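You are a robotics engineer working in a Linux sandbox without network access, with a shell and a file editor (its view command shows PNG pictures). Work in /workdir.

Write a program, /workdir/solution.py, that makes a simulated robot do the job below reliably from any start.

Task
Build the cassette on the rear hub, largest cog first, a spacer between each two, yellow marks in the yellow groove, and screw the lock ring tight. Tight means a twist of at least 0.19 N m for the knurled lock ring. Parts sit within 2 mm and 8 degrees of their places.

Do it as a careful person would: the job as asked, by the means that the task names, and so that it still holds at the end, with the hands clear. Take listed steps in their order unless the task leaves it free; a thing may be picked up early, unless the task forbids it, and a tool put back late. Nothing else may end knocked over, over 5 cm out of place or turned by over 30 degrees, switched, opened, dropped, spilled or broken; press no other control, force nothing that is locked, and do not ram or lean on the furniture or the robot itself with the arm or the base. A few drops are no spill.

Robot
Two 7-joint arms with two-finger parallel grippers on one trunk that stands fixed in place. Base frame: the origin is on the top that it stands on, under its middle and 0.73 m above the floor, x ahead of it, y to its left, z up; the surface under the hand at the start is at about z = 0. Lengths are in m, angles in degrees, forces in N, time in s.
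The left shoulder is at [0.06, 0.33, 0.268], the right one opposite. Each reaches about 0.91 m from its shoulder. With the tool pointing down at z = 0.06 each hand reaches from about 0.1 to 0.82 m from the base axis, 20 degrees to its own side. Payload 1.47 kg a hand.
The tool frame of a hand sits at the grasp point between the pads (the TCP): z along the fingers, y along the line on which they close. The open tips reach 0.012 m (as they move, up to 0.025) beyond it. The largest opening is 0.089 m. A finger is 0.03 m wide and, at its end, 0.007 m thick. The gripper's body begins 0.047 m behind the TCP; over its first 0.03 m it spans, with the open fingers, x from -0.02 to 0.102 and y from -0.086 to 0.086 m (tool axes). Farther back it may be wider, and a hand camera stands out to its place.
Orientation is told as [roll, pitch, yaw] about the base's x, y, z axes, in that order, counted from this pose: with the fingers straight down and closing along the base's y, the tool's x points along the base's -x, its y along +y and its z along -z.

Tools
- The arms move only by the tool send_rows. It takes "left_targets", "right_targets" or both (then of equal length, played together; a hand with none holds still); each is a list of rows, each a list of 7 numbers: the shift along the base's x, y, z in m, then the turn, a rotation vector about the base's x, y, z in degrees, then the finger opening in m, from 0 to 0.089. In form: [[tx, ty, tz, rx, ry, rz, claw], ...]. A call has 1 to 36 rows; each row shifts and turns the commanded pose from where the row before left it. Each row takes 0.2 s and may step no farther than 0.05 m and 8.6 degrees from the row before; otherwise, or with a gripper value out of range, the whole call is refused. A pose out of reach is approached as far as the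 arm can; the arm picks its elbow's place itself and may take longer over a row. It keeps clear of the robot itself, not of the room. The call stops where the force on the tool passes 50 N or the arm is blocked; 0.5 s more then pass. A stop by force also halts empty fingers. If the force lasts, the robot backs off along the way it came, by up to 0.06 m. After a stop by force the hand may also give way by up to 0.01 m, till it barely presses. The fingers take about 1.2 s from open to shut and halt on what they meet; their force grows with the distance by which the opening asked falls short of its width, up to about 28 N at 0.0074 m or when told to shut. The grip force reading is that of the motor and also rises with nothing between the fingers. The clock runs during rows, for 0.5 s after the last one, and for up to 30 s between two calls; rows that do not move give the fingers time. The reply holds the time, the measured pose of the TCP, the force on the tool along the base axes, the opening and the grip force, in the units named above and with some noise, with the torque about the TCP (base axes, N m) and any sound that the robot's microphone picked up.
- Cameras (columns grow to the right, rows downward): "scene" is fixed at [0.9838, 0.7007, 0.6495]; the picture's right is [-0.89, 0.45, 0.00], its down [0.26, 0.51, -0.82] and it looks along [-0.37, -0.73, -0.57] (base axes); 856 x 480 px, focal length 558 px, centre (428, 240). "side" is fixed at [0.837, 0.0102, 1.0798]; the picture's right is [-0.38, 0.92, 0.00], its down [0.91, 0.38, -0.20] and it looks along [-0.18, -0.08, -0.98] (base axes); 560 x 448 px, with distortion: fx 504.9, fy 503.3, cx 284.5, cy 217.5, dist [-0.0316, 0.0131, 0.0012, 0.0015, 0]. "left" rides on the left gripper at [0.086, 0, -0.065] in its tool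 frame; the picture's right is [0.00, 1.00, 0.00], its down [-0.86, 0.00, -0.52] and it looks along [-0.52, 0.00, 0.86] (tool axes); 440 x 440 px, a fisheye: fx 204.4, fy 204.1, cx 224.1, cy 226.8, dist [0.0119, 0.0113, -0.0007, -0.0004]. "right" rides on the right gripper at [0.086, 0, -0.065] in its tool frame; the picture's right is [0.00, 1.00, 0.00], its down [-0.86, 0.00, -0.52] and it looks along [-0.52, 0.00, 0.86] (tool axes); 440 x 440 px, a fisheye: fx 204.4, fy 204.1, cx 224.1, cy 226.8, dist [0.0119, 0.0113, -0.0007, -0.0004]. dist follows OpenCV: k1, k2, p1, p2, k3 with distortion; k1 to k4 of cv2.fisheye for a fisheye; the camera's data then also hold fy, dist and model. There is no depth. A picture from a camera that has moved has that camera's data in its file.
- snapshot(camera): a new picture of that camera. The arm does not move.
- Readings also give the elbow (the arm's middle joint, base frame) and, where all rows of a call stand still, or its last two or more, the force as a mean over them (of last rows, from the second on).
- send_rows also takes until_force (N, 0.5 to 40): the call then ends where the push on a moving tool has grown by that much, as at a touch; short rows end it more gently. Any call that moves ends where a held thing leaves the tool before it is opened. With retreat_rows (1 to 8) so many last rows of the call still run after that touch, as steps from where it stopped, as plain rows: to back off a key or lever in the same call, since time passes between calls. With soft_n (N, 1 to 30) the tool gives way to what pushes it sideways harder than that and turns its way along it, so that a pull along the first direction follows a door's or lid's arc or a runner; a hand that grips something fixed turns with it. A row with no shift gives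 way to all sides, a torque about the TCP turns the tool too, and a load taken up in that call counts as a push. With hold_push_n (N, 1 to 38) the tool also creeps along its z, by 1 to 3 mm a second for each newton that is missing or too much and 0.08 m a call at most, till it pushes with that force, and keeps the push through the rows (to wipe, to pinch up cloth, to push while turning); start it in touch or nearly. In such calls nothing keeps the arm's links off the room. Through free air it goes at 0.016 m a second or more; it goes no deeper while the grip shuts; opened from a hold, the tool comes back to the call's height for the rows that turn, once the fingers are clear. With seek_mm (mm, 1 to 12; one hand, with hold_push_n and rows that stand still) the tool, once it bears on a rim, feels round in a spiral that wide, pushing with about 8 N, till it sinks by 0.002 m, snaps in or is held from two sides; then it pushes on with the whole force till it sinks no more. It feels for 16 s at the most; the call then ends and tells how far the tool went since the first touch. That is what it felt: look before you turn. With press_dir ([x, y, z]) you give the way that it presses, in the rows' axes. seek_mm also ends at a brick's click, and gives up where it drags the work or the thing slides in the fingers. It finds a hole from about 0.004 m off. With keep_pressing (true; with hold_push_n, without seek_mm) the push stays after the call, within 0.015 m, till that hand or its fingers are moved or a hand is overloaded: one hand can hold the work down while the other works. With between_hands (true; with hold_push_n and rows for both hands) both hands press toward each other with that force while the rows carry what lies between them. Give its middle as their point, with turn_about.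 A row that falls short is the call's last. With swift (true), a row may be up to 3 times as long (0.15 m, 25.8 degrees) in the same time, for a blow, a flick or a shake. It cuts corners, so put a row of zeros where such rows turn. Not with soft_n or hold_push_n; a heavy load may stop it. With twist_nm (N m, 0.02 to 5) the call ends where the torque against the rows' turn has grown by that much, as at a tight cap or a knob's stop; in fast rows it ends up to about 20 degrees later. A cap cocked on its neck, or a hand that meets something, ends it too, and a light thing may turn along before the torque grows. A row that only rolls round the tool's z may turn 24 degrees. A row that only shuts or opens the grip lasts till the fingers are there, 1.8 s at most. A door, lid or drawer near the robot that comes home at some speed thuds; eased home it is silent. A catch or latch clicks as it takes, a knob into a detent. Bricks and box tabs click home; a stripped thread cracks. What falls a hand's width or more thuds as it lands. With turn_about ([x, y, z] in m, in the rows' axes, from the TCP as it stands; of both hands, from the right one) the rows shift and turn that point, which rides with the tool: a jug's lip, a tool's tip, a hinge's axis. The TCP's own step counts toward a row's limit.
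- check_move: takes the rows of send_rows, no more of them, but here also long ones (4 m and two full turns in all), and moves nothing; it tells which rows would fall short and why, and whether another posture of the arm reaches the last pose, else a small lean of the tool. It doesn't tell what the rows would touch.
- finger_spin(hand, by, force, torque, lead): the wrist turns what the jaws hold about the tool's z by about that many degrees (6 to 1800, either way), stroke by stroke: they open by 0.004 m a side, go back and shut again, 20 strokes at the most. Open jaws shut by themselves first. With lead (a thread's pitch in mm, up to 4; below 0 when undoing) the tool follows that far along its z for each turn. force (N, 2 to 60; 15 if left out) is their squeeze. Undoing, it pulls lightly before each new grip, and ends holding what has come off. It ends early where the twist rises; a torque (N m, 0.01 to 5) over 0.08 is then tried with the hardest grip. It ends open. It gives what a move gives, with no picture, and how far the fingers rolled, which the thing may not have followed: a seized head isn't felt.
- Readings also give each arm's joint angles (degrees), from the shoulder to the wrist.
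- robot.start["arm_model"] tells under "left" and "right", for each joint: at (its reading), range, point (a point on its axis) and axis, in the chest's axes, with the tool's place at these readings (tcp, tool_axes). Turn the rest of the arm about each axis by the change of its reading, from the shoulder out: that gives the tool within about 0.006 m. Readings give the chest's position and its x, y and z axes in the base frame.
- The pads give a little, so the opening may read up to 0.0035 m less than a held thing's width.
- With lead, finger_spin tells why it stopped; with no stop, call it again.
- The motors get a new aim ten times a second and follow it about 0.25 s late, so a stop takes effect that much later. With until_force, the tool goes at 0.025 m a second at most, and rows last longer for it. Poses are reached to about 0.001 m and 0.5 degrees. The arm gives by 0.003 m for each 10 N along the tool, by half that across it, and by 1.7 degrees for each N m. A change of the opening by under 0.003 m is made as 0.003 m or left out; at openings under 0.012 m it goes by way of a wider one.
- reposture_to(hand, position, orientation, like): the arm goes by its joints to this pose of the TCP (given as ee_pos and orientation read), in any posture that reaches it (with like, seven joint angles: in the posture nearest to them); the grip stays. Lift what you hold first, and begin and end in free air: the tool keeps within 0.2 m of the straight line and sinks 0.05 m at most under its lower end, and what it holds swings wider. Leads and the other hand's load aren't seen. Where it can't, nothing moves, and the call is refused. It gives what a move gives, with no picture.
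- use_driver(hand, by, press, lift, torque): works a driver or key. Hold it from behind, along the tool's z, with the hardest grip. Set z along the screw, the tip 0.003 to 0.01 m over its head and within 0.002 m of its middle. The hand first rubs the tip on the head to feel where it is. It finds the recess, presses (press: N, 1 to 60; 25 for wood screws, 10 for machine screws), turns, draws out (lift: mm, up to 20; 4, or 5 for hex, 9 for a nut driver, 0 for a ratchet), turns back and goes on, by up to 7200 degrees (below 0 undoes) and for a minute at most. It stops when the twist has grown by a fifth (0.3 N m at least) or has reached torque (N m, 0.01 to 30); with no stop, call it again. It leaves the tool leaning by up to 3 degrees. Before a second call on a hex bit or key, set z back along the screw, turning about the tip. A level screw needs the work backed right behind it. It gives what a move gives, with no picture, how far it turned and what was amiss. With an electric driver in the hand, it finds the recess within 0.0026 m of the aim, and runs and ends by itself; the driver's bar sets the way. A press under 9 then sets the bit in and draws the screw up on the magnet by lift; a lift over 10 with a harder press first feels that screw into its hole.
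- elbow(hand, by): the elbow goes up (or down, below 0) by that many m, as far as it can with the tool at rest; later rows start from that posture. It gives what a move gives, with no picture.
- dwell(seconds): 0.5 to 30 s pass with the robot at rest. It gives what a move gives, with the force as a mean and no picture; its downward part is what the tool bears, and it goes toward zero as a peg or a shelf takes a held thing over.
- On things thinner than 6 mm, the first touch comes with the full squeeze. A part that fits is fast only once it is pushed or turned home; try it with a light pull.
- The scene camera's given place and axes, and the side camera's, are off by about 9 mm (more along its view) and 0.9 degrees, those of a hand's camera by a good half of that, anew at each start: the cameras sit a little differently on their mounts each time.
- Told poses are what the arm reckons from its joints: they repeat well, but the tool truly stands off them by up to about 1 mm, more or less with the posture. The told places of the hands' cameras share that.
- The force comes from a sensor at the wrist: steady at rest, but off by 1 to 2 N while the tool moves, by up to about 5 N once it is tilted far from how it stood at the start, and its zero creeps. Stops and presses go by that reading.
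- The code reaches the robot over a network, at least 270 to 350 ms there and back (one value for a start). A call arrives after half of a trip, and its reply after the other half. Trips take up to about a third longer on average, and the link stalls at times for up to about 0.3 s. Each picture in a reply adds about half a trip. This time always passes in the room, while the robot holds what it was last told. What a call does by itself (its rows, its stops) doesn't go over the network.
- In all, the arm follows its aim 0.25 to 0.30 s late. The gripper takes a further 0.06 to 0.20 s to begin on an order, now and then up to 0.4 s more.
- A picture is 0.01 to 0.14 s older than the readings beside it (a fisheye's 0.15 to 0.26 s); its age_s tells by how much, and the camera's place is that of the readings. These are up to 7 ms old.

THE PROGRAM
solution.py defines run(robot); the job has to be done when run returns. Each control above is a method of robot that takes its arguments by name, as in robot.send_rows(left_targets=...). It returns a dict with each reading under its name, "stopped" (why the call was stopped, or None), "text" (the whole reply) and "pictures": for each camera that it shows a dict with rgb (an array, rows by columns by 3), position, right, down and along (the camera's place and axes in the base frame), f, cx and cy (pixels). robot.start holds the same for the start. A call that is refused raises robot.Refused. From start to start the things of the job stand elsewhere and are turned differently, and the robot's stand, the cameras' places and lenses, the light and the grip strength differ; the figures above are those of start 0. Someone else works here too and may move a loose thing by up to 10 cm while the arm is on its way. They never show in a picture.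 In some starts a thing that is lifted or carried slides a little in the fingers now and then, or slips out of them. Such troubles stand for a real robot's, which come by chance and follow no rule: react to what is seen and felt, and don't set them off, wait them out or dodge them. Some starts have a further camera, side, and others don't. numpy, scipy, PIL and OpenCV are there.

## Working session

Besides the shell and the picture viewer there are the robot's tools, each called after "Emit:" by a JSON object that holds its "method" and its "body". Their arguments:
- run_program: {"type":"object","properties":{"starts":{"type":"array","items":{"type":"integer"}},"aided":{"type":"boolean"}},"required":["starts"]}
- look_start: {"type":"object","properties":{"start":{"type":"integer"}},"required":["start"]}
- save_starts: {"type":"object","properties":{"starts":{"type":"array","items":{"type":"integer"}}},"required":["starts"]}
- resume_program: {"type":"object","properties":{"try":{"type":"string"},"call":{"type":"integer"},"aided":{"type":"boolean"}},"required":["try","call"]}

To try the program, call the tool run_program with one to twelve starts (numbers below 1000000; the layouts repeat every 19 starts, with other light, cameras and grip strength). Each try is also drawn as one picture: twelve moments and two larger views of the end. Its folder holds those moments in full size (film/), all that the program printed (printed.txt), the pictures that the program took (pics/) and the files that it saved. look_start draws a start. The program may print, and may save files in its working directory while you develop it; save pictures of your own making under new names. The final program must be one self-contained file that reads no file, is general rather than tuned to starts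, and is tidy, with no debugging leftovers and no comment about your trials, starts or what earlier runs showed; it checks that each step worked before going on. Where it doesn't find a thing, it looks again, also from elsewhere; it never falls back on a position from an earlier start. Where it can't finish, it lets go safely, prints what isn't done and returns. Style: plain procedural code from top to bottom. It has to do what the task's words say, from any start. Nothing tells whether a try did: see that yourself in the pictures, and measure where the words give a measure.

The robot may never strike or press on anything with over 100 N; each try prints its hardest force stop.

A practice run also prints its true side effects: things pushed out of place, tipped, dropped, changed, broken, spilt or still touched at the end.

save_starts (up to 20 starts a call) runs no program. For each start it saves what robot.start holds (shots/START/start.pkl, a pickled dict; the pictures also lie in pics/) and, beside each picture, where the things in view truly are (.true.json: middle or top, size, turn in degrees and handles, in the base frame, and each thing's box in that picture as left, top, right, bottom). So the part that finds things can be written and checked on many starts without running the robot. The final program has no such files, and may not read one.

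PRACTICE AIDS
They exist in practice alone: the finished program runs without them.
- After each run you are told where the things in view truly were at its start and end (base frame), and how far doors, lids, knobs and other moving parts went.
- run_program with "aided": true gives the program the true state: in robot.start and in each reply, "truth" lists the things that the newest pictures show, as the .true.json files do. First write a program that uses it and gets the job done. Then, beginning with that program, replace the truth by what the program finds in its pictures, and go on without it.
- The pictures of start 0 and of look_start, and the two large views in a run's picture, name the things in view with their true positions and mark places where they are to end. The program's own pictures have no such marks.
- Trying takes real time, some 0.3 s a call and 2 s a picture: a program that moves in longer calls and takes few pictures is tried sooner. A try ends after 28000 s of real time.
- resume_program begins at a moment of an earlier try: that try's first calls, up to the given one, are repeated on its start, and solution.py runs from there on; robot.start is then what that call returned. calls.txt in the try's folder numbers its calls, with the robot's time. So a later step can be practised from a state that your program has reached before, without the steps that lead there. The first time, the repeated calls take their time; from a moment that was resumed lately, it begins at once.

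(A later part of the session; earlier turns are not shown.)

```bash
cd /workdir && sed -n 520,1000p src/m.py
```

```text
def go(hand, position, tool, stride=0.045):
    """Move through free air and check that the pose is reached."""
    for _ in range(2):
        stopped = move(hand, position, tool, stride)
        if stopped:
            raise RuntimeError(f"the {hand} arm was stopped ({stopped})")
        here, now = pose(hand)
        if np.linalg.norm(here - position) < 0.004 and Rotation.from_matrix(now @ tool.T).magnitude() < 0.03:
            return
        note("go miss", hand, (here - position) * 1e3, np.degrees(Rotation.from_matrix(now @ tool.T).magnitude()), position, stretch(hand, position, tool[:, 2]))
    if np.linalg.norm(here - position) > 0.015:
        raise RuntimeError(f"the {hand} arm does not reach {position.round(2)}")


def feel(hand, position, tool, force, stride=0.004):
    """Move slowly toward a pose; the result is true where a touch ended the move."""
    return move(hand, position, tool, stride, until_force=force)


def grip(hand, opening):
    rig["opening"][hand] = float(opening)
    send(hand, [np.zeros(6)])
    return float(reading(hand, "gripper_width"))


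def let_go(hand, clearance):
    grip(hand, min(float(reading(hand, "gripper_width")) + clearance, 0.089))


def settle(hand, position):
    """Go by the joints into the working posture."""
    rig["reading"] = rig["robot"].reposture_to(hand=hand, position=list(position), orientation=[0, 0, 180], like=POSTURE)


def wrist_flipped(hand):
    return reading(hand, "joint angles")[5] < 0


def rise(hand, z):
    position, tool = pose(hand)
    if position[2] < z - 0.005:
        for _ in range(2):
            stopped = move(hand, within_reach(hand, at_height(position, z), tool[:, 2]), tool, 0.045)
            if stopped:
                raise RuntimeError(f"the {hand} arm was stopped ({stopped})")
            if pose(hand)[0][2] > z - 0.005:
                return
        note("rise short", pose(hand)[0], z)
        if pose(hand)[0][2] < z - 0.02:
            settle(hand, within_reach(hand, at_height(pose(hand)[0], z + 0.05)))


def withdraw(hand):
    position, tool = pose(hand)
    if position[2] < TRAVEL or tool[2, 2] > -0.9:
        feel(hand, position - 0.05 * tool[:, 2], tool, 20)
    rise(hand, TRAVEL)


def park(hand):
    position = np.array([0.56, 0.40 * SIDE[hand], 0.28])
    if np.linalg.norm(pose(hand)[0] - position) > 0.01:
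        rise(hand, 0.26 if wrist_flipped(hand) else 0.22)
        if not wrist_flipped(hand):
            go(hand, position, downward(0))
        if np.abs(reading(hand, "joint angles") - POSTURE).max() > 25:
            settle(hand, position)


def hover(hand, position, tool):
    """Travel above everything on the top, with the other arm out of the way."""
    park(OTHER[hand])
    if wrist_flipped(hand) and not holding(hand):
        park(hand)
    rise(hand, TRAVEL)
    go(hand, within_reach(hand, position, tool[:, 2]), tool)


def look(hand):
    view = make_view(rig["robot"].snapshot(camera=hand)["pictures"][hand])
    view["position"] += rig["offset"][hand]
    return mounted(view, rig["mount"][hand])


def look_from(hand, position, camera_side):
    hover(hand, np.array(position), downward(camera_side))
    return look(hand)


def placed(grasp, origin, axes):
    """The tool's pose for the part to be at this place."""
    return origin + axes @ grasp[0], axes @ grasp[1]


def held(hand, origin, axes):
    """The grasp that the hand has on a part at this place."""
    position, tool = pose(hand)
    return axes.T @ (position - origin), axes.T @ tool


def carried(hand, grasp):
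    """The place of the part that the hand holds."""
    position, tool = pose(hand)
    axes = tool @ grasp[1].T
    return position - axes @ grasp[0], axes


# ---------------------------------------------------------------- Finding the hub and the parts

def seat_axes():
    """The axes of a cog that has its mark in the hub's groove."""
    return turn(rig["groove"] * UP)


def over_hub(point, margin):
    return np.linalg.norm((point - rig["hub"])[:2]) < margin


def survey_hub(hand, slack):
    """Find the hub from afar and measure it from four sides; slack says how freely the camera's mount is fitted with it."""
    for y in (0.25, 0.05, 0.25, 0.05, 0.25):
        first = look_from(hand, [0.58, y * SIDE[hand], 0.28], 0)
        _, centre, _ = search([first], PLATE, np.array([0.55, 0.05, 0]), LEVEL, 0.3, range(0, 90, 6), 0.003)[0]
        views = [look_from(hand, np.maximum(centre + offset, [0.35, -1, 0]), side)
                 for offset, side in (([-0.07, 0, 0.24], 0), (TRAVEL * UP, 0), (TRAVEL * UP, 90), (TRAVEL * UP, -90))]
        quality, mount, centre, groove = fit_hub(views + [first], centre, slack, bool(rig["fitted"]))
        note("hub survey", hand, quality, mount * [1e3, 1e3, 1e3, 1, 1, 1], centre * 1e3, groove)
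        if quality > 0.25:
            return mount, centre, groove
    raise RuntimeError("the hub is not found")


def calibrate():
    """Measure both cameras' mounts, and the offset between the arms, on the hub."""
    for _ in range(3):
        left_mount, rig["hub"], rig["groove"] = survey_hub("left", 1)
        right_mount, centre, groove = survey_hub("right", 1)
        if over_hub(centre, 0.006) and abs(wrap(groove - rig["groove"])) < 2:
            rig["mount"] = {"left": left_mount, "right": right_mount}
            rig["offset"]["right"] = rig["hub"] - centre
            return
    raise RuntimeError("the two hands do not agree on where the hub is")


def refind_hub(hand):
    _, rig["hub"], rig["groove"] = survey_hub(hand, 0.001)


def see_hub(view):
    """Where this view shows the hub, or None if it is no longer in its place."""
    _, centre, axes = search([view], HUB_END, rig["hub"], seat_axes(), 0.003, grain=0.0005)[0]
    quality, centre, _ = refine([view], HUB_END, centre, axes, [0.001, 0.001, 1e-5, 0.001, 0.001, 0.01])
    note("hub", quality, (centre - rig["hub"]) * 1e3)
    return centre if quality > 0.5 else None


def look_at_hub(hand, tool):
    """A view from straight above the hub, and where the hub is in it; a hub that has moved is surveyed anew."""
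    for again in (False, True):
        if again:
            refind_hub(OTHER[hand] if holding(hand) else hand)
        hover(hand, at_height(rig["hub"] - CAMERA_OUT * heading(azimuth(tool[:, 0])), TRAVEL), tool)
        view = look(hand)
        hub = see_hub(view)
        if hub is not None:
            return view, hub
    return view, rig["hub"]


def slanted_views(hand):
    """Two views of the hub's side, a quarter turn apart."""
    first = inward(hand) + 45 * SIDE[hand] * (rig["mishaps"] % 2)
    return [look_from(hand, at_height(rig["hub"] - 0.02 * heading(side), TRAVEL), side) for side in (first, first + 90 * SIDE[hand])]


def scan(hand, station, locate, enough):
    """Look from a station, then from beside it, until all that locate(view) lists scores enough; give the best list."""
    lists = []
    for shift in ([0, 0, 0], [-0.05, 0.08, 0], [0, -0.08, 0.03]):
        found = locate(look_from(hand, np.add(station, shift), 0))
        lists.append((min(score for score, _, _ in found), found))
        note("scan", hand, lists[-1][0])
        if lists[-1][0] > enough:
            break
    return best_of(lists)[1]


def survey_rack():
    """Find the rack, then which large cog stands in which slot and how it is turned."""
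    def locate_rack(view):
        return search([view], RACK, np.array([0.55, -0.25, 0]), LEVEL, 0.2, range(-60, 60, 4), 0.0025)
    _, centre, axes = scan("right", [0.58, -0.25, 0.28], locate_rack, 0.24)[0]
    views = [look_from("right", np.maximum(centre + axes @ [along, -0.04, TRAVEL], [0.42, -1, 0]), azimuth(axes[:, 1]))
             for along in (0.11, 0, -0.11)]
    _, centre, axes = search(views[1:2], RACK, centre, axes, 0.025, range(-6, 7, 2), 0.0015)[0]

    def behind_cogs(eye, points):
        along = (points - centre) @ axes[:, 0]
        eye_along = (eye - centre) @ axes[:, 0] - along + wrap(along, SLOT_PITCH)
        return (wrap(along, SLOT_PITCH) * eye_along < 0) & (np.abs(eye_along) > 0.012)
    _, centre, axes = refine(views, RACK, centre, axes, [0.003, 0.003, 0.0001, 0.01, 0.01, 2], (4, 3, 2, 1.5), behind_cogs)
    face = frame(axes[:, 1], axes[:, 0])
    slots = [centre + SLOT_PITCH * k * axes[:, 0] for k in range(-3, 4)]
    slanted = [[view for view in views if abs((view["position"] - slot) @ axes[:, 0]) > 0.06] or views for slot in slots]
    found = [[search(seen, COGS[teeth], at_height(slot, tip_radius(teeth) + 0.0075), face, 0.005, range(0, 360, 2), 0.001)[0]
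              for teeth in UPRIGHT] for slot, seen in zip(slots, slanted)]
    for slot, size in zip(*linear_sum_assignment([[-score for score, _, _ in row] for row in found])):
        teeth, (_, *place) = UPRIGHT[size], found[slot][size]
        rig["places"][teeth] = refine(slanted[slot], COGS[teeth], *place, [0.002, 0.002, 0.002, 0.5, 1, 3])[1:]
        rig["fixtures"].append(patch(at_height(slots[slot], 0.02), axes, 0.0055, 0.038))


def locate_small_cogs(view):
    pegs = search([view], PEG_IN_BORE, np.array([0.55, -0.2, PEG_REST + 0.001]), LEVEL, 0.22, grain=0.0015, count=6)
    found = [[search([view], COGS[teeth], peg, LEVEL, 0.004, range(0, 360, 4), 0.001)[0] for _, peg, _ in pegs] for teeth in FLAT]
    return [found[size][peg] for size, peg in zip(*linear_sum_assignment([[-score for score, _, _ in row] for row in found]))]


def locate_spacers_and_ring(view):
    spacers = search([view], SPACER, np.array([0.55, 0.28, PEG_REST + 0.0015]), LEVEL, 0.25, grain=0.0015, count=len(SPACERS))
    ring = search([view], RING, np.array([0.55, 0.28, TRAY_TOP + 0.004]), LEVEL, 0.25, grain=0.0015)
    return sorted(spacers, key=lambda item: item[1][1]) + ring


def survey_trays():
    """Find the parts that lie flat, and with them the pegs that they rest on."""
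    found = scan("right", [0.5, -0.13, 0.2], locate_small_cogs, 0.33) + scan("left", [0.58, 0.25, 0.28], locate_spacers_and_ring, 0.4)
    for part, (_, origin, axes) in zip((*FLAT, *SPACERS, "lock ring"), found):
        rig["places"][part], rig["homes"][part] = (origin, axes), origin
    for peg in map(rig["homes"].get, FLAT + SPACERS):
        rig["fixtures"] += [disc(at_height(peg, PEG_REST + 0.003), 0.014), disc(at_height(peg, PEG_REST), 0.016)]
    # The spacers rest on crosses that run diagonally to their rows.
    pegs = np.array([rig["homes"][part][:2] @ [1, 1j] for part in SPACERS])
    steps = (pegs[:, None] - pegs).ravel()
    rows = np.degrees(np.angle((steps[np.abs(steps) < 0.09] ** 4).sum())) / 4
    for part, arm in product(SPACERS, (45, 135)):
        rig["fixtures"].append(patch(at_height(rig["homes"][part], PEG_REST), turn((rows + arm) * UP), 0.024, 0.001))


def inspect(spot):
    """Two views of a spot, from either side of it where the arm reaches that far."""
    hand = "left" if spot[1] > rig["hub"][1] - 0.03 else "right"
    middle = np.array([max(spot[0], 0.46), spot[1] + 0.05 * SIDE[hand], TRAVEL])
    rig["opening"][hand] = 0.07
    beyond = stretch(hand, middle + [0.05, 0, 0]) < ARM_LENGTH
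    return [look_from(hand, middle + [along, 0, 0], inward(hand)) for along in ((-0.08, 0.08) if beyond else (-0.13, -0.05))]


def belongs_to_another(part, point):
    return any(np.linalg.norm(origin + axes @ landmark(other) - point) < 0.012
               for other, (origin, axes) in rig["places"].items() if other != part)


def recognise(views, part, spot):
    """The place of a part that lies anyhow near a spot, or None; it is taken to face the way that it did before."""
    seeds = yellow_marks(views, spot, 0.09, 8) if part in COGS else round_spots(views, part, spot, 0.08, 6)
    rivals = [teeth for teeth in COGS if part in COGS and teeth != part]
    for seed in [seed for seed in seeds if not belongs_to_another(part, seed)][:4]:
        quality, origin, axes = place_around(views, part, seed)
        note("  seed", part, seed * 1e3, quality, origin * 1e3, tilt(axes))
        in_stack = over_hub(origin, 0.004) and origin[2] < SEAT[part] - 0.002
        if quality > (0.36 if part in COGS else 0.5) and not in_stack and not belongs_to_another(part, origin + axes @ landmark(part)):
            if all(match(views, teeth, origin, axes, 0.002, 3, 0.003, 3)[0] < quality for teeth in rivals):
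                return origin, facing(axes, rig["places"][part][1][:, 2])
    return None


def spacer_hung_on_hub(part):
    """The place of a spacer that hangs askew on the end of the hub, or None."""
    hand = nearer_hand(rig["hub"])
    rig["opening"][hand] = 0.07
    views = slanted_views(hand)
    view, hub = look_at_hub(hand, downward(bearing(hand, rig["hub"])))
    views.append(view)

    def in_line_with_hub(eye, points):
        return behind_cylinder(eye, points + 0.5 * (points - eye), hub, 0.0185, SEAT[part], HUB_TOP + 0.001)
    found = []
    for axes, z in product(leanings(70, 10), (HUB_TOP + 0.002, HUB_TOP - 0.002)):
        sag = 0.012 * axes[:, 2] * [1, 1, 0]
        found += search(views, SPACER_RIM, at_height(hub + sag, z - np.linalg.norm(sag)), axes, 0.008)
    quality, *place = best_of(refine(views, SPACER, origin, axes, [0.002, 0.002, 0.002, 5, 5, 0.001], (3, 2, 1.5, 1.5), in_line_with_hub)
                              for _, origin, axes in sorted(found, key=lambda item: -item[0])[:12])
    note("hung", quality, (place[0] - hub) * 1e3, tilt(place[1]))
    return place if quality > 0.4 else None


def look_where_it_was(part):
    origin, axes = rig["places"][part]
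    views = inspect(origin)
    upright = tilt(axes) > 85
    quality, *place = best_of(match(views, part, origin + depth * axes[:, 2], axes, 0.01, 15, 0.002, 0.3 if upright else 2)
                              for depth in (0, -0.0015, 0.0015, -0.003, 0.003))
    note("find", part, quality, (place[0] - origin) * 1e3, tilt(place[1]))
    likely = quality > (0.3 if upright else 0.5 if part in COGS else 0.7)
    if likely and (quality > 0.7 or not rig["mishaps"]):
        return place
    return recognise(views, part, origin) or (place if likely else None)


def find(part):
    """Where a part is now: looked for where it was, then where it left the fingers, then all over the top."""
    start = rig["places"][part][0] if rig["let go at"] is None else rig["let go at"]
    place = spacer_hung_on_hub(part) if part in SPACERS and over_hub(start, 0.1) else None
    place = place or look_where_it_was(part)
    grid = [np.array([x, y, 0]) for x in (0.42, 0.55, 0.68) for y in np.arange(-0.52, 0.53, 0.13)]
    for spot in [start, *sorted(grid, key=lambda spot: np.linalg.norm((spot - start)[:2]))]:
        place = place or recognise(inspect(spot), part, spot)
    if not place:
        raise LookupError(f"the {name_of(part)} is nowhere to be seen")
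    rig["places"][part], rig["let go at"] = place, None
    return place


# ---------------------------------------------------------------- Picking up and setting down

def obstacles(part):
    """Points on all that the gripper must keep clear of while it takes this part."""
    hub = rig["hub"]
    tiers = [(0.03, z) for z in np.arange(0.02, 0.091, 0.01)] + [(0.0175, 0.11), (0.0175, HUB_TOP), (0.006, 0.136)]
    tiers += [(RADIUS[other], SEAT[other] + THICKNESS[other]) for other in rig["fitted"]]
    stack = [disc(at_height(hub, z), radius) for radius, z in tiers]
    others = [origin + SHAPES[other][:, :3] @ axes.T for other, (origin, axes) in rig["places"].items() if other != part]
    return np.vstack([*rig["fixtures"], patch(at_height(hub, 0.01), seat_axes(), 0.065, 0.065), *stack, *others])


def headroom(points, position, tool, width, opening):
    """How much farther the gripper could advance before it meets a point (2 mm at most; below 0 it is in collision)."""
    x, y, z = ((points - position) @ tool).T
    y, tips, rooms = np.abs(y), finger_reach(width), []
    blocks = ((-0.015, 0.015, width / 2, opening / 2 + 0.007, tips), (-0.018, 0.018, width / 2, opening / 2 + 0.03, tips - 0.03),
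              (-0.02, 0.102, 0, 0.086, -0.047), (-0.05, 0.11, 0, 0.086, -0.077))
    for margin, (x0, x1, y0, y1, front) in product((0.0005, 0.004), blocks):
        under = (x > x0 - margin) & (x < x1 + margin) & (y > y0 - margin) & (y < y1 + margin)
        rooms.append(np.min(z[under] - front, initial=0.002))
    return 0.8 * min(rooms[:4]) + 0.2 * min(rooms[4:])


def choose_grip(part, origin, axes, options, clearance):
    """The roomiest of the options (hand, grasp, width, drawback) within reach; grips that were tried before rank lower."""
    floor = np.clip(origin[2] - RADIUS[part] * np.sin(np.radians(tilt(axes))) - THICKNESS[part] / 2, 0, TRAY_TOP)
    ground = patch(at_height(origin, TRAY_TOP), LEVEL, 0.15, 0.15, 0.003)
    ground[(ground - origin) @ facing(axes, UP)[:, 2] > -THICKNESS[part] / 2, 2] = floor  # a part that leans has an edge under it
    points = np.vstack([obstacles(part), ground])
    points = points[np.linalg.norm(points - origin, axis=1) < 0.25]
    ranked = []
    for hand, grasp, width, drawback in options:
        position, tool = placed(grasp, origin, axes)
        if all(can_reach(hand, position - back * tool[:, 2], tool) for back in (0, 0.05)):
            tried = sum(np.linalg.norm(position - before) < 0.015 and abs(tool[:, 1] @ closing) > 0.9 for before, closing in rig["tried"])
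            drawback += 0.0015 * tried + 0.1 * strain(hand, position, tool)
            ranked.append((headroom(points, position, tool, width, width + clearance) - drawback, hand, grasp, width))
    if not ranked or best_of(ranked)[0] < -0.045:
        raise RuntimeError("neither hand can get at it")
    _, hand, grasp, width = best_of(ranked)
    position, tool = placed(grasp, origin, axes)
    rig["tried"].append((position, tool[:, 1]))
    note("grip", hand, best_of(ranked)[0] * 1e3, azimuth(tool[:, 0]), tilt(tool), width * 1e3)
    return hand, grasp, width


def approach(hand, position, tool, opening):
    """Bring the open hand to 5 cm short of a grip."""
    before = position - 0.05 * tool[:, 2]
    rig["opening"][hand] = min(opening, 0.089)
    hover(hand, at_height(before, max(before[2], TRAVEL + 0.01)), tool)
    note("elbow", reading(hand, "elbow")[2], reading(hand, "joint angles"))
    if reading(hand, "elbow")[2] < 0.36:
        raise RuntimeError("the elbow hangs too low")
    if feel(hand, before, tool, 10):
        raise RuntimeError("the hand met something on its way to the part")
    rig["tare"] = reading(hand, "force")[2]


def move_in(hand, position, tool, leeway):
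    stopped = feel(hand, position, tool, 6)
    short = (position - pose(hand)[0]) @ tool[:, 2]
    note("moved in", short * 1e3, bool(stopped))
    if not stopped and short > 0.001:
        feel(hand, position, tool, 6)
    elif short > leeway:
        raise RuntimeError("the fingers met something beside the part")


def touch_down(hand, position, tool, width):
    """Set the finger tips on the surface beside a thin part, so that they stay in touch with it while they close."""
    move_in(hand, position + 0.008 * UP, tool, 0.002)
    feel(hand, position - 0.008 * UP, tool, 2.5, 0.0012)
    note("touched", (pose(hand)[0] - position) * 1e3)
    if pose(hand)[0][2] > position[2] + 0.002:
        raise RuntimeError("the fingers met something beside the part")
    sinking = (finger_reach(rig["opening"][hand]) - finger_reach(width)) * tool[2, 2]
    send(hand, [np.r_[(sinking - 0.001) * UP, 0, 0, 0], np.zeros(6)])


def close_on(hand, origin, axes, width):
    """Shut the fingers on a part at this place, check its width and give the grasp."""
    got = grip(hand, 0)
    note("closed", hand, got, reading(hand, "force"))
    if abs(got - width) > 0.005 or not holding(hand):
        grip(hand, min(width + 0.02, 0.089))
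        raise RuntimeError("the fingers did not get the part")
    rig["grasp"][hand] = held(hand, origin, axes)
    return rig["grasp"][hand]


def lift(hand, part, clearance):
    """Lift a part, checking by the weight that nothing else comes along."""
    position, tool = pose(hand)
    for height in (0.025, 0.05):
        stuck = feel(hand, position + height * UP, tool, 15)
        note("weight", rig["tare"] - reading(hand, "force")[2])
        if stuck or rig["tare"] - reading(hand, "force")[2] > (3.2 if part in UPRIGHT else 2):
            feel(hand, position, tool, 20)
            let_go(hand, 0.012)
            raise RuntimeError("the part does not come free")
    rise(hand, TRAVEL + clearance)


def face_grip(teeth, angle, camera_side):
    """A grasp on a cog's faces, from outside its rim at this angle from the mark."""
    depth = max(0.0215, tip_radius(teeth) - 0.022)
    return heading(angle) * (depth + finger_reach(0)), frame(heading(angle + 90 * camera_side), -heading(angle))


def taking_grip(teeth, grasp):
    """The left hand's grasp on a cog that the right one holds: clear of it, and so that it comes to the hub from the left."""
    giver, sense = azimuth(grasp[0]), -np.sign(np.cross(grasp[0], grasp[1][:, 0])[2])
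    apart = np.clip(sense * wrap(95 - rig["groove"] - giver), 102, 115)
    return face_grip(teeth, giver + sense * apart, sense)


def approach_side(grasp):
    """The side of the hub on which the hand is when the cog's mark is over the groove."""
    return wrap(rig["groove"] + azimuth(grasp[0]))


def off_left(grasp):
    return abs(wrap(approach_side(grasp) - 95))


def pick_by_faces(teeth, origin, axes):
    """Take a cog that stands or leans, if possible so that it can be handed over."""
    if tilt(axes) > 85:
        axes = turn(np.degrees(np.cross(axes[:, 2], heading(azimuth(axes[:, 2]))))) @ axes
    top, widest, options = azimuth(axes.T @ UP), 88 if rig["mishaps"] else 40, []
    for lean, camera_side in product(range(-widest, widest + 1, 4), (1, -1)):
        grasp = face_grip(teeth, top + lean, camera_side)
        astray = off_left(taking_grip(teeth, grasp))
        options.append(("right", grasp, 0.002, 0.00002 * abs(lean) + 0.00005 * min(astray, 20) + 0.006 * (astray > 16)))
        options.append(("left", grasp, 0.002, 0.00002 * abs(lean) + 0.01))
    hand, grasp, width = choose_grip(teeth, origin, axes, options, 0.02)
    approach(hand, *placed(grasp, origin, axes), width + 0.02)
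    move_in(hand, *placed(grasp, origin, axes), 0.008)
    grasp = close_on(hand, origin, axes, width)
    lift(hand, teeth, 0.1)
    return hand, grasp


def edge_grip(part, angle, camera_side, pitch, width, overhang):
    """A grasp from above, across the rim or between rim and bore, with the tips this far below the part."""
    tool = downward(angle + camera_side, pitch)
    depth = THICKNESS[part] / 2 + overhang
    tips = heading(angle) * (RADIUS[part] - width / 2) - depth * UP
    if pitch:
        tips += 0.015 * np.sign(pitch) * tool[:, 0] - depth / np.tan(np.radians(2 * pitch)) * heading(angle + camera_side)
    return tips - finger_reach(width) * tool[:, 2], tool


def overhang_of(hand, part, grasp):
    """How far the finger tips reach below the part in the hand."""
    tips = grasp[0] + finger_reach(float(reading(hand, "gripper_width"))) * grasp[1][:, 2]
    return 0.015 * abs(grasp[1][2, 0]) - tips[2] - THICKNESS[part] / 2


def fitting_axes(hand, part, grasp):
    """How a part held from above is turned on the hub: a cog by its mark, the others as suits the arm."""
    if part in COGS:
        return seat_axes()
    side = inward(hand) if tilt(grasp[1]) < 10 else bearing(hand, rig["hub"])
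```

```bash
cd /workdir && sed -n 1000,1451p src/m.py
```

```text
    side = inward(hand) if tilt(grasp[1]) < 10 else bearing(hand, rig["hub"])
    return turn((side - azimuth(grasp[1][:, 0])) * UP)


def can_fit(hand, part, grasp):
    position, tool = placed(grasp, at_height(rig["hub"], 0.15), fitting_axes(hand, part, grasp))
    station = at_height(rig["hub"] - 0.06 * heading(azimuth(tool[:, 0])), TRAVEL)
    return can_reach(hand, position, tool) and can_reach(hand, station, tool)


def needs_new_grip(part, grasp):
    """A camera that hangs low does not see the hub, and the lock ring has to turn about the tool's axis."""
    return grasp[1][2, 0] < -0.15 or part == "lock ring" and tilt(grasp[1]) > 5


def grips_from_above(part, origin, axes, lying):
    across, wall = 2 * RADIUS[part], RADIUS[part] - 0.0175
    overhang = -0.001 if part == "lock ring" else 0 if lying else 0.004 if part in COGS or part == SPACERS[-1] else 0.005
    pitches = [pitch for pitch in (-25, -15, 0, 25, 40) if pitch == 0 or tilt(axes) > max(5, abs(pitch) - 13)]
    if part not in COGS:
        kinds = [(across, pitch) for pitch in pitches]
    elif lying:
        kinds = [(across, 25), (wall, 40)]
    else:
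        kinds = [(across, 0), *product((across, wall), {25, min(pitches)} - {0})]
    angles = (np.arange(part) + 0.5) * 360 / part if part in COGS else range(0, 180, 10)
    options = []
    for (width, pitch), angle, camera_side, hand in product(kinds, angles, (90, -90), SIDE):
        if width <= WIDEST_RIM:
            grasp = edge_grip(part, angle, camera_side, pitch, width, overhang)
            sides = [azimuth(turned @ grasp[1][:, 0]) for turned in ([axes, seat_axes()] if part in COGS else [axes])]
            awkward = sum((wrap(side - inward(hand) / 2) / 180) ** 2 for side in sides) + tilt(axes @ grasp[1]) / 15 + (width == wall)
            detours = 0.005 * (not can_fit(hand, part, grasp)) + 0.002 * needs_new_grip(part, grasp)
            options.append((hand, grasp, width, 0.001 * awkward + 0.002 * stretch(hand, origin) + detours))
    return options


def pick_from_above(part, origin, axes):
    """Take a part that is more or less level, after a last close look at it."""
    axes, peg_height = facing(axes, UP), PEG_REST + THICKNESS[part] / 2
    lying = tilt(axes) < 4 and origin[2] < PEG_REST - 0.005 and part != "lock ring"
    on_peg = tilt(axes) < 2.5 and abs(origin[2] - peg_height) < 0.0022
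    if lying or on_peg:
        origin, axes = at_height(origin, peg_height if on_peg else origin[2]), turn(azimuth(axes[:, 0]) * UP)
    clearance = 0.008 if lying or part in UPRIGHT else 0.014
    hand, grasp, width = choose_grip(part, origin, axes, grips_from_above(part, origin, axes, lying), clearance)
    approach(hand, *placed(grasp, origin, axes), width + clearance)
    seen, seen_axes = origin, axes
    if part in COGS or not over_hub(origin, 0.02):
        quality, seen, seen_axes = match([look(hand)], part, origin, axes, 0.005, 3, 0.0003, 0.1)
        note("before grip", quality, (seen - origin) * 1e3, "lying" * int(lying))
        if quality < 0.25:
            raise RuntimeError("the part is no longer there")
    if lying:
        touch_down(hand, *placed(grasp, seen, axes), width)
    else:
        move_in(hand, *placed(grasp, seen, axes), 0.003 if on_peg or part == "lock ring" else 0.006)
    grasp = close_on(hand, seen, seen_axes, width)
    lift(hand, part, 0.01 + 2 * RADIUS[part] * np.sin(np.radians(tilt(axes))))
    return hand, grasp


def free_spot(hand, part):
    """A clear spot on the top, if possible one from which a hand can bring the part to the hub."""
    points, across = obstacles(part)[::3, :2], np.vstack(rig["fixtures"])[:, 1]
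    takers = [taker for taker in SIDE if stretch(taker, at_height(rig["hub"], 0.17)) < ARM_LENGTH] or SIDE
    ranked = []
    for x, y in product(np.arange(0.42, 0.61, 0.02), np.arange(across.min() - 0.14, across.max() + 0.14, 0.02)):
        spot = np.array([x, y, 0.1])
        if not strain(hand, spot, TOOL_DOWN):
            room = min(np.linalg.norm(points - spot[:2], axis=1).min() - RADIUS[part], 0.07)
            useful = any(stretch(taker, spot) < ARM_LENGTH - 0.01 for taker in takers)
            ranked.append((room + 0.1 * useful - 0.05 * np.linalg.norm((spot - pose(hand)[0])[:2]), at_height(spot, THICKNESS[part] / 2)))
    return best_of(ranked)[1]


def set_down(hand, part, for_other_hand=False):
    """Put the part back where it lay, or else on a clear spot; a cog held by its faces is leant over and laid flat."""
    grasp, home = rig["grasp"][hand], rig["homes"].get(part)
    hanging = tilt(grasp[1]) > 60
    at_home = home is not None and not hanging and not for_other_hand and stretch(hand, at_height(home, 0.1)) < ARM_LENGTH
    spot = home if at_home else free_spot(hand, part)
    if hanging:
        tools = [downward(bearing(hand, spot)) @ turn([lean * SIDE[hand], 0, 0]) for lean in (-45, 45)]
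        options = [(spot + 0.015 * UP - 0.035 * tool[:, 2] * [1, 1, 0], tool) for tool in tools]
    else:
        sides = bearing(hand, spot) + np.array([0, 45, -45, 90, -90, 135, -135])
        options = [placed(grasp, spot, turn((side - azimuth(grasp[1][:, 0])) * UP)) for side in sides]
    points, width, margin = obstacles(part), float(reading(hand, "gripper_width")), 0.04 if hanging else 0.01
    position, tool = max(options, key=lambda option: headroom(points, option[0] + margin * UP, option[1], width, width + margin)
                         - strain(hand, *option))
    note("set down", hand, spot, azimuth(tool[:, 0]), stretch(hand, position, tool[:, 2]))
    rise(hand, TRAVEL + 0.06)
    hover(hand, at_height(position, TRAVEL + 0.06), tool)
    go(hand, position + (0.125 if hanging else 0.04) * UP, tool)
    feel(hand, position, tool, 4)
    rig["places"][part], rig["let go at"] = (spot, LEVEL), None
    let_go(hand, 0.03 if hanging else 0.008)
    withdraw(hand)


def free_hands(part):
    """Leave both hands empty and clear of the work."""
    if holding("left") and holding("right"):
        let_go("right", 0.01)
    for hand in sorted(SIDE, key=lambda hand: (holding(hand), hand == "left")):
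        if holding(hand):
            set_down(hand, part)
        else:
            if rig["opening"][hand] == 0:
                let_go(hand, 0.012)
            withdraw(hand)
            park(hand)


# ---------------------------------------------------------------- Fitting

def slide_on(hand, part, grasp, hub, axes, release, miss):
    """Lower a part over the splines until its underside is at the release height; where it catches, back off and give False."""
    def at(bottom):
        position, tool = placed(grasp, at_height(hub, bottom + THICKNESS[part] / 2), axes)
        return position + miss, tool

    def lower_to(bottom, force, stride):
        feel(hand, *at(bottom), force, stride)
        note("lower", bottom * 1e3, (carried(hand, grasp)[0][2] - THICKNESS[part] / 2) * 1e3, bool(rig["reading"]["stopped"]), reading(hand, "force"))
        return carried(hand, grasp)[0][2] - THICKNESS[part] / 2
    if feel(hand, *at(HUB_TOP + 0.02), 12):
        raise RuntimeError("the hand met something on its way to the hub")
    go(hand, *at(HUB_TOP + 0.009), 0.004)
    if lower_to(max(release - 0.001, HUB_TOP - 0.008), 3, 0.0012) < max(HUB_TOP - 0.0035, release + 0.001):
        if release > HUB_TOP - 0.007 or lower_to(release - 0.001, 6, 0.003) < release + 0.003:
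            rig["places"][part], rig["let go at"] = (at_height(rig["hub"], HUB_TOP), axes), rig["hub"]
            return True
    if feel(hand, *at(HUB_TOP + 0.014), 20):
        raise RuntimeError("the part is stuck on the hub")
    return False


def hand_over(teeth, grasp, left_grasp):
    """Show the cog to the left hand's camera, pass it to that hand and turn it level above the hub."""
    meeting = at_height(within_reach("right", at_height(rig["hub"], 0.29)), 0.22)
    side = approach_side(left_grasp)
    left_tool, shown = frame(-UP, -heading(side)), downward(side - 90)
    rig["opening"]["left"] = 0.026
    go("left", meeting + 0.14 * heading(side), left_tool)
    go("right", meeting + shown @ grasp[1].T @ grasp[0], shown)
    origin, axes = carried("right", grasp)
    quality, seen, seen_axes = match([look("left")], teeth, origin, axes, 0.022, 36, 0.001, 0.5)
    slid, spun = axes.T @ (seen - origin) * [1, 1, 0], azimuth(axes.T @ seen_axes[:, 0])
    note("shown", quality, slid * 1e3, spun)
    if quality < 0.35:
        raise RuntimeError("the cog is not seen in the right hand")
    grasp = held("right", origin + axes @ slid, axes @ turn(spun * UP))
    go("right", *placed(grasp, meeting, left_tool @ left_grasp[1].T))
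    origin, axes = carried("right", grasp)
    position, tool = placed(left_grasp, origin, axes)
    go("left", position - 0.04 * tool[:, 2], tool)
    move_in("left", position, tool, 0.008)
    left_grasp = close_on("left", origin, axes, 0.002)
    grip("right", 0.03)
    position, tool = pose("right")
    go("right", position - 0.05 * tool[:, 2], tool, 0.02)
    go("right", within_reach("right", at_height(meeting - 0.136 * heading(side), 0.33)), downward(side))
    go("left", *placed(left_grasp, meeting, seat_axes()))
    return left_grasp


def see_over_hub(teeth, grasp):
    """Hold the cog just above the hub and see both with the right hand's camera; give the grasp that lines them up."""
    for _ in range(3):
        side = approach_side(grasp)
        if pose("left")[0][2] > TRAVEL:
            go("left", *placed(grasp, at_height(rig["hub"], 0.22), seat_axes()))
        if feel("left", *placed(grasp, at_height(rig["hub"], 0.144), seat_axes()), 10):
            raise RuntimeError("the left hand met something on its way to the hub")
        go("right", within_reach("right", at_height(rig["hub"] - CAMERA_OUT * heading(side), 0.165)), downward(side))
        view = look("right")
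        hub = see_hub(view)
        if hub is not None:
            origin, axes = carried("left", grasp)
            quality, seen, seen_axes = match([view], teeth, origin, axes, 0.016, 24, 0.002, 0.5)
            note("over", quality, (seen - origin) * 1e3, Rotation.from_matrix(seen_axes @ axes.T).as_rotvec(degrees=True))
            if quality < 0.35:
                raise RuntimeError("the cog is not seen in the left hand")
            spin = azimuth(seen_axes[:, 0]) - azimuth(axes[:, 0])
            return held("left", at_height(rig["hub"] + seen - hub, origin[2]), turn(spin * UP) @ axes)
        park("right")
        refind_hub("right")
        go("right", within_reach("right", at_height(rig["hub"] - 0.136 * heading(side), 0.33)), downward(side))
    raise RuntimeError("the end of the hub is not seen")


def fit_from_side(teeth, grasp):
    """Slide on a cog that the left hand holds by its faces, and draw the fingers out sideways."""
    release = SEAT[teeth] + (0.009 if rig["fitted"] else 0.001)
    for miss in ((0, 0), (0, 0), (1, 0), (-1, 0), (0, 1), (0, -1)):
        grasp = see_over_hub(teeth, grasp)
        if slide_on("left", teeth, grasp, rig["hub"], seat_axes(), release, 0.0007 * np.r_[miss, 0]):
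            position, tool = pose("left")
            rig["opening"]["left"] = 0.012
            go("left", position + 0.005 * UP, tool, 0.002)
            feel("left", position + 0.005 * UP - 0.035 * tool[:, 2], tool, 10)
            go("left", position + 0.03 * UP - 0.08 * tool[:, 2], tool)
            return
    raise RuntimeError("the cog does not go on the hub")


def press_home(teeth, origin, axes):
    """With the finger tips on a cog that may be caught on the splines, centre it, turn its mark to the groove and ease it down."""
    hand, middle = nearer_hand(origin), bearing(nearer_hand(origin), origin)
    rig["opening"][hand] = 0.046
    view, hub = look_at_hub(hand, downward(middle))
    origin = hub + origin - rig["hub"]
    quality, *place = match([view], teeth, origin, axes, 0.004, 12, 0.001, 1)
    note("to press", quality, (place[0] - hub) * 1e3, (place[0] - origin) * 1e3)
    if quality > 0.5:
        origin, axes = place
    spin = np.clip(wrap(rig["groove"] - azimuth(axes[:, 0])), -120, 120)
    low_side = azimuth(axes[:, 2]) if tilt(axes) > 3 else middle - 90 + 70 * rig["mishaps"]
    side = middle + wrap(low_side + 90 + spin / 2 - middle, 180) * (abs(spin) < 60)
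    seated = SEAT[teeth] + THICKNESS[teeth] + finger_reach(rig["opening"][hand])
    hover(hand, at_height(origin, TRAVEL), downward(side - spin / 2))
    feel(hand, at_height(origin, seated - 0.004), downward(side - spin / 2), 5, 0.002)
    note("press", spin, (pose(hand)[0][2] - seated) * 1e3)
    if pose(hand)[0][2] > seated + 0.0015 or teeth == LAST_COG:
        slide = path(hand, at_height(hub, pose(hand)[0][2]), downward(side + spin / 2), 0.0005)
        spiral = [np.sin(np.pi * k / 24) * np.r_[0.0009 * heading(45 * k), 0, 0, 2.5 * np.sin(np.pi * k / 6)] for k in range(25)]
        send(hand, [np.zeros(6)] * 3 + slide + list(np.diff(spiral, axis=0)), hold_push_n=5)
        note("wiggled", (pose(hand)[0][2] - seated) * 1e3, reading(hand, "force"))
        feel(hand, at_height(pose(hand)[0], seated - 0.005), pose(hand)[1], 12, 0.002)
    note("pressed", (pose(hand)[0][2] - seated) * 1e3, reading(hand, "force"))
    rise(hand, TRAVEL)


def set_ring_on(hand, grasp, hub, axes, miss):
    """Lower the lock ring over the axle onto its thread; where it catches, back off and give False."""
    go(hand, *placed(grasp, at_height(hub + miss, 0.16), axes))
    go(hand, *placed(grasp, at_height(hub + miss, 0.146), axes), 0.004)
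    feel(hand, *placed(grasp, at_height(hub + miss, RING_START - 0.003), axes), 4, 0.0012)
    note("ring set", carried(hand, grasp)[0][2] * 1e3, bool(rig["reading"]["stopped"]), reading(hand, "force"))
    if carried(hand, grasp)[0][2] < RING_START + 0.0025:
        rig["places"]["lock ring"], rig["screwed"] = (at_height(rig["hub"], RING_START), LEVEL), 0
        return True
    go(hand, *placed(grasp, at_height(hub, 0.15), axes), 0.004)
    return False


def ring_grip(hub):
    """Where the hand grips the lock ring, which sinks as it is screwed on."""
    return at_height(hub, RING_GRIP - 0.001 * np.clip(rig["screwed"] / 360 - 1, 0, 1.5))


def unscrew_ring(hand):
    """Take off a lock ring that binds early. It may be the last cog that stands proud, so that one is to be fitted anew."""
    for _ in range(4):
        rig["reading"] = rig["robot"].finger_spin(hand=hand, by=-720, lead=-1.0)
        note("undone", rig["reading"]["fingers rolled"], rig["reading"]["stopped"], (pose(hand)[0] - rig["hub"]) * 1e3)
        if "come off" in (rig["reading"]["stopped"] or ""):
            rig["opening"][hand], rig["screwed"] = 0, 0
            rig["grasp"][hand] = held(hand, pose(hand)[0] - (RING_GRIP - RING_START) * UP, LEVEL)
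            rig["places"][rig["fitted"].pop()] = (at_height(rig["hub"], HUB_TOP), seat_axes())
            return
    raise LookupError("the lock ring neither goes home nor comes off again")


def screw_ring(hand, hub):
    """Turn the lock ring until it takes 0.3 N m; it counts as tight only if it has gone all the way by then."""
    tool = downward(azimuth(pose(hand)[1][:, 0]))
    for by in (240, 480, 480, 480, 480, 480):
        rig["reading"] = rig["robot"].finger_spin(hand=hand, by=by, lead=1.0, torque=0.3)
        rig["opening"][hand] = 0.052
        rig["screwed"] += abs(rig["reading"]["fingers rolled"])
        stopped = rig["reading"]["stopped"] or ""
        note("spin", rig["screwed"], (pose(hand)[0] - hub) * 1e3, reading(hand, "orientation"), stopped)
        if stopped:
            break
        go(hand, ring_grip(hub), tool)
    rig["tight"] = "torque asked for" in stopped and rig["screwed"] > RING_TURN - 180
    if rig["tight"]:
        print(f"The lock ring is tight after {rig['screwed']:.0f} degrees: {stopped}")
    elif "nothing" not in stopped:
        unscrew_ring(hand)
        raise RuntimeError("it does not run down its thread")
    grip(hand, 0.055)
    rise(hand, TRAVEL)


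def screw_ring_further(origin):
    hand = nearer_hand(origin)
    tool = downward(bearing(hand, origin))
    approach(hand, ring_grip(origin), tool, 0.055)
    move_in(hand, ring_grip(origin), tool, 0.003)
    screw_ring(hand, origin)


def see_in_hand(view, hand, part, grasp):
    """The grasp as the hand's own camera shows it."""
    origin, axes = carried(hand, grasp)
    quality, seen, seen_axes = match([view], part, origin, axes, 0.008, 15, 0.001, 3)
    note("in hand", quality, pose(hand)[1].T @ (seen - origin) * 1e3, pose(hand)[1].T @ Rotation.from_matrix(seen_axes @ axes.T).as_rotvec(degrees=True))
    if quality < 0.4 or tilt(seen_axes) > (5 if part == "lock ring" else 20):
        raise RuntimeError("the part does not sit straight in the fingers")
    if tilt(axes.T @ seen_axes) < 3:
        seen_axes = axes @ turn(azimuth(axes.T @ seen_axes[:, 0]) * UP)
    rig["grasp"][hand] = held(hand, seen, seen_axes)
    return rig["grasp"][hand]


def fit_from_above(hand, part, grasp):
    """Fit a part held from above, seeing the hub and the part in one picture before each go."""
    by_rim = reading(hand, "gripper_width") > RADIUS[part]
    for miss in (0, 0, 1, -1, 2, -2):
        tool = fitting_axes(hand, part, grasp) @ grasp[1]
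        view, hub = look_at_hub(hand, tool)
        if not can_fit(hand, part, grasp):
            set_down(hand, part, for_other_hand=True)
            return
        grasp = see_in_hand(view, hand, part, grasp)
        axes, offset = fitting_axes(hand, part, grasp), 0.001 * miss * heading(azimuth(tool[:, 0]))
        overhang = overhang_of(hand, part, grasp)
        if by_rim:
            release = min(SEAT[part] + max(0, overhang - 0.003 * (part in COGS)), HUB_TOP - 0.002)
        else:
            release = HUB_TOP + 0.002 + max(0, overhang)
        note("release", overhang * 1e3, release * 1e3)
        if part == "lock ring":
            if set_ring_on(hand, grasp, hub, axes, offset):
                screw_ring(hand, hub)
                return
        elif slide_on(hand, part, grasp, hub, axes, release, offset):
            let_go(hand, 0.01 if by_rim else 0.004)
            rise(hand, TRAVEL)
            if part == LAST_COG:  # the splines reach only just into this one, so its height does not tell whether it is on them
                press_home(part, *rig["places"][part])
            return
    raise RuntimeError("the part does not go on the hub")


def is_seated(part):
    """Check that a part lies level at its height on the hub, a cog with its mark in the groove."""
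    if part == "lock ring":
        return rig["tight"]
    above, height = at_height(rig["hub"], TRAVEL), SEAT[part] + THICKNESS[part] / 2
    hand = min(SIDE, key=lambda hand: np.linalg.norm(pose(hand)[0] - above) + (stretch(hand, rig["hub"]) > ARM_LENGTH))
    if part in SPACERS:
        def behind_hub(eye, points):
            return behind_cylinder(eye, points, rig["hub"], 0.019, height, HUB_TOP + 0.002)
        spread = [0.0008, 0.0008, 0.0005, 0.3, 0.3, 0.001]
        qualities = [refine([view], SPACER_RIM, at_height(above, height), LEVEL, spread, (3, 2, 1.5, 1.5), behind_hub)[0]
                     for view in slanted_views(hand)]
        note("seated", part, *qualities)
        return min(qualities) > 0.6
    view, hub = look_at_hub(hand, downward(inward(hand) + 45 * SIDE[hand] * (rig["mishaps"] % 2)))
    quality, seen, axes = refine([view], COGS[part], at_height(hub, height), seat_axes(), [0.0007, 0.0007, 0.003, 2, 2, 2], (4, 3, 2, 1.5))
    spin = wrap(azimuth(axes[:, 0]) - rig["groove"])
    note("seated", part, quality, (seen - at_height(hub, height)) * 1e3, tilt(axes), spin)
    centred = np.linalg.norm((seen - hub)[:2]) < 0.0009 and abs(spin) < 3
    return quality > 0.5 and centred and abs(seen[2] - height) < 0.0035 and tilt(axes) < 4


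# ---------------------------------------------------------------- The job

def mount_part(part):
    """Find a part and bring it toward its seat, in the way that suits how it lies."""
    origin, axes = find(part)
    if rig["screwed"] and over_hub(origin, 0.005):
        screw_ring_further(origin)
    elif part in COGS and over_hub(origin, 0.012) and origin[2] > HUB_SHOULDER and (tilt(axes) < 15 or part in UPRIGHT):
        press_home(part, origin, axes)
    elif part in COGS and tilt(axes) > 36:
        hand, grasp = pick_by_faces(part, origin, axes)
        left_grasp = taking_grip(part, grasp)
        if hand == "left" or part in FLAT or off_left(left_grasp) > 18:
            set_down(hand, part)
        else:
            fit_from_side(part, hand_over(part, grasp, left_grasp))
    else:
        hand, grasp = pick_from_above(part, origin, axes)
        if needs_new_grip(part, grasp):
            set_down(hand, part)
        elif can_fit(hand, part, grasp):
            fit_from_above(hand, part, grasp)
        else:
            set_down(hand, part, for_other_hand=True)


def next_part():
    return ORDER[len(rig["fitted"])]


def fit_part(part):
    """Work on one part until it is seen in its place; after a mishap, empty the hands and look again."""
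    rig.update({"tried": [], "mishaps": 0, "let go at": None})
    troubles = []
    while len(troubles) < 24 and all(troubles.count(trouble) < 12 for trouble in troubles):
        try:
            if troubles:
                free_hands(part)
            if next_part() != part:
                return
            if not troubles or not is_seated(part):
                mount_part(part)
                if not is_seated(part):
                    raise RuntimeError("it is not in its place yet")
            rig["fitted"].append(part)
            del rig["places"][part]
            return
        except (RuntimeError, rig["robot"].Refused) as mishap:
            note("MISHAP", part, mishap)
            print(f"Trouble with the {name_of(part)}: {mishap}.")
            troubles.append(str(mishap))
            rig["mishaps"] += 1
    raise LookupError(f"the {name_of(part)} would not go into its place")


def prepare():
    """Bring the arms into their working posture, calibrate the cameras and find everything."""
    for hand in SIDE:
        position, tool = pose(hand)
        go(hand, at_height(position + [0.03, 0, 0], max(position[2], 0.37)), tool)
        settle(hand, [0.58, 0.25 * SIDE[hand], 0.28])
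    calibrate()
    # The gripper keeps out of the space of the board that leans between the robot and the hub.
    foot, slope = rig["hub"] - [max(0.09, rig["hub"][0] - 0.4), 0, 0], turn([0, 52, 0])
    rig["fixtures"].append(patch(foot - 0.15 * slope[:, 0], slope, 0.15, 0.25, 0.01))
    survey_rack()
    survey_trays()


def run(robot):
    rig.update(robot=robot, reading=robot.start, opening=dict.fromkeys(SIDE, 0.089), offset=dict.fromkeys(SIDE, np.zeros(3)),
               mount=dict.fromkeys(SIDE, np.zeros(6)), grasp={}, places={}, homes={}, fixtures=[], fitted=[], screwed=0, tight=False)
    part = ORDER[0]
    try:
        prepare()
        for _ in range(len(ORDER) + 6):
            part = next_part()
            fit_part(part)
            if rig["tight"]:
                break
        else:
            raise LookupError("the lock ring binds again and again")
    except (RuntimeError, LookupError, robot.Refused) as failure:
        missing = ", ".join(name_of(other) for other in ORDER if other not in rig["fitted"])
        print(f"Stopped: {failure}. Not done: {missing}.")
    for _ in range(3):
        try:
            free_hands(part)
            return
        except (RuntimeError, robot.Refused) as failure:
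            print(f"The hands are not clear yet: {failure}.")
```

```bash
cd /workdir && ls && cat ev.py ed.py mk.sh e_last.py e.py pv.py lg.py; ls runs 2>/dev/null | tail -30
```

```text
__pycache__
ba.py
cal1.py
cal2.py
cmd.py
crop.py
dev.py
e.py
e_last.py
e_lean.py
ed.py
ev.py
fnd.py
geo.py
hs.py
ikx.py
inhand.pkl
lean.sh
lg.py
lib0.py
lib1.py
mk.sh
mont.py
mounts.pkl
names.py
old
pics
pp.py
pv.py
rk.py
runs
shots
show.py
shp.py
shp2.py
solution.py
src
start0
t.py
t2.py
t3.py
t4.py
tmp.py
tr.py
tv.py
v
import sys,glob,re,pickle,time
sys.path.insert(0,'src')
from m import *
import m
from dev import tile
np.set_printoptions(precision=2,suppress=True,linewidth=200)
def load(d,n):
    f=glob.glob(f'{d}/s{n:03d}_*.pkl')[0]; r=pickle.load(open(f,'rb')); h=f.split('_')[-1][:-4]
    v=make_view(r['pictures'][h]); v['position']+=r['rig']['offset'][h]
    r['hand']=h
    return mounted(v,r['rig']['mount'][h]), r
def draw(v,r,items,c,half,size=800):
    im=r['pictures'][r['hand']]['rgb'][:,:,::-1].copy()
    s=size/(2*half); M=np.array([[s,0,size/2-s*c[0]],[0,s,size/2-s*c[1]]])
    im=cv2.warpAffine(im,M,(size,size),flags=cv2.INTER_CUBIC)
    for shape,o,a,col in items:
        for p in project(v,o+shape[:,:3]@a.T): cv2.circle(im,tuple(np.rint(M@np.r_[p,1]).astype(int)),1,col,-1)
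    return im
if __name__=='__main__':
    d='runs/029_start104'; ims=[]
    for n,part in ((107,12),(96,13)):
        v,r=load(d,n); rig.update(r['rig']); rig['reading']=r['state']; h=r['hand']
        o,a=carried(h,rig['grasp'][h])
        q,s,sa=match([v],part,o,a,0.008,15,0.001,3); print(q,o*1e3,s*1e3,[t for t in r['truth'] if t['name'].startswith({12:'twelve',13:'thirteen'}[part])], pose(h), rig['hub'])
        c=project(v,s); ims+=[draw(v,r,[],c,90,600),draw(v,r,[(COGS[part],s,sa,(0,0,255))],c,90,600)]
    v,r=load(d,108); c=project(v,at_height(rig['hub'],0.128)); ims+=[draw(v,r,[],c,70,600)]
    tile(ims,3,'v/a.png',600)
import re
s=open('src/m.py').read()
def sub(a,b,n=1):
    global s
    assert s.count(a)>=1,a
    assert n==0 or s.count(a)==n,(a,s.count(a))
    s=s.replace(a,b)
def func(name,new):
    global s
    m=re.search(r'^def '+name+r'\(.*?(?=^def |\Z)',s,re.S|re.M); assert m,name
    s=s[:m.start()]+(new.strip('\n')+'\n\n\n' if new else '')+s[m.end():]
def save(): open('src/m.py','w').write(s)
#!/bin/bash
# usage: mk.sh final | mk.sh [experiment file]
cd /workdir
if [ "$1" = final ]; then grep -v '^ *note(' src/m.py > solution.py; else cat src/m.py src/dbg.py $1 > solution.py; fi
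python3 -m py_compile solution.py
_rnd = _rd.Random(int(_tm.time() * 1000) + 7)
_slide_on, _press_home, _is_seated, _S = slide_on, press_home, is_seated, dict(first=True, skip=_rnd.random() < 0.5)
def slide_on(hand, part, grasp, hub, axes, release, miss):
    if part == 12 and _S["first"]:
        miss = _rnd.uniform(0.001, 0.002) * heading(_rnd.uniform(0, 360)); axes = axes @ turn(_rnd.uniform(-3, 3) * UP)
        note("INJECT miss", miss * 1e3, _S["skip"])
    got = _slide_on(hand, part, grasp, hub, axes, release + 0.001 * (part == 12 and _S["first"]), miss)
    if got and part == 12: _S["first"] = False
    return got
def press_home(teeth, origin, axes):
    if teeth == 12 and _S["skip"]: return
    _press_home(teeth, origin, axes)
def is_seated(part):
    got = _is_seated(part)
    if part == 12 and _S["skip"]:
        _S["skip"] = False; note("INJECT forced", got); return True
    return got
DROPS = 0.04
_slide_on, _dropped, _rnd = slide_on, set(), _rd.Random(int(_tm.time() * 1000) + 7)
def slide_on(hand, part, grasp, hub, axes, release, miss):
    if part in SPACERS and part not in _dropped and _rnd.random() < 0.3:
        _dropped.add(part)
        off = _rnd.uniform(0.002, 0.007) * heading(_rnd.uniform(-90, 90))
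        position, tool = placed(grasp, at_height(hub + off, _rnd.uniform(0.14, 0.155)), axes)
        go(hand, position, tool); grip(hand, 0.05); go(hand, at_height(position, 0.19), tool); grip(hand, 0)
        note("INJECT at hub", off * 1e3)
        rig["let go at"] = position
        raise RuntimeError("dropped at hub")
    return _slide_on(hand, part, grasp, hub, axes, release, miss)
# usage: pv.py cols size spec...   spec = run_start/sNNN[:cx,cy,half]
import sys,glob,pickle,cv2,numpy as np
from dev import tile
cols,size=int(sys.argv[1]),int(sys.argv[2]); ims=[]
for spec in sys.argv[3:]:
    name,*c=spec.split(':')
    for f in sorted(glob.glob(f'runs/{name}_*.pkl')):
        im=list(pickle.load(open(f,'rb'))['pictures'].values())[0]['rgb'][:,:,::-1].copy()
        if c: x,y,h=map(int,c[0].split(',')); im=cv2.getRectSubPix(im,(2*h,2*h),(x,y))
        im=cv2.resize(im,(size,size),interpolation=cv2.INTER_CUBIC); cv2.putText(im,f[5:-4],(3,14),0,0.45,(0,0,255),1,cv2.LINE_AA); ims.append(im)
tile(ims,cols,'v/a.png',size)
# lg.py RUN : compact summary of each start's log
import sys,glob,re
for d in sorted(glob.glob(f'runs/{sys.argv[1]}_*'),key=lambda d:int(d.split('start')[1])):
    L=open(d+'/log.txt').read().split('\n'); seated=[l for l in L if ' seated ' in l]
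    print('==',d[5:],L[-2][:60],'| last:',seated[-1].split('] ',1)[1][:50] if seated else '', '|',open(d+'/printed.txt').read().strip()[:150])
    for l in L:
        if re.search(sys.argv[2] if len(sys.argv)>2 else 'MISHAP|SLIP|INJECT|Error|set down',l): print('  ',l[:170])
028_start102
028_start103
028_start104
028_start105
028_start106
028_start107
028_start108
028_start109
028_start110
028_start111
029_start104
029_start105
029_start106
029_start111
030_start104
030_start106
030_start3
030_start7
031_start104
031_start106
031_start7
032_start104
032_start105
032_start111
032_start45
032_start50
033_start104
033_start33
033_start45
033_start50
```

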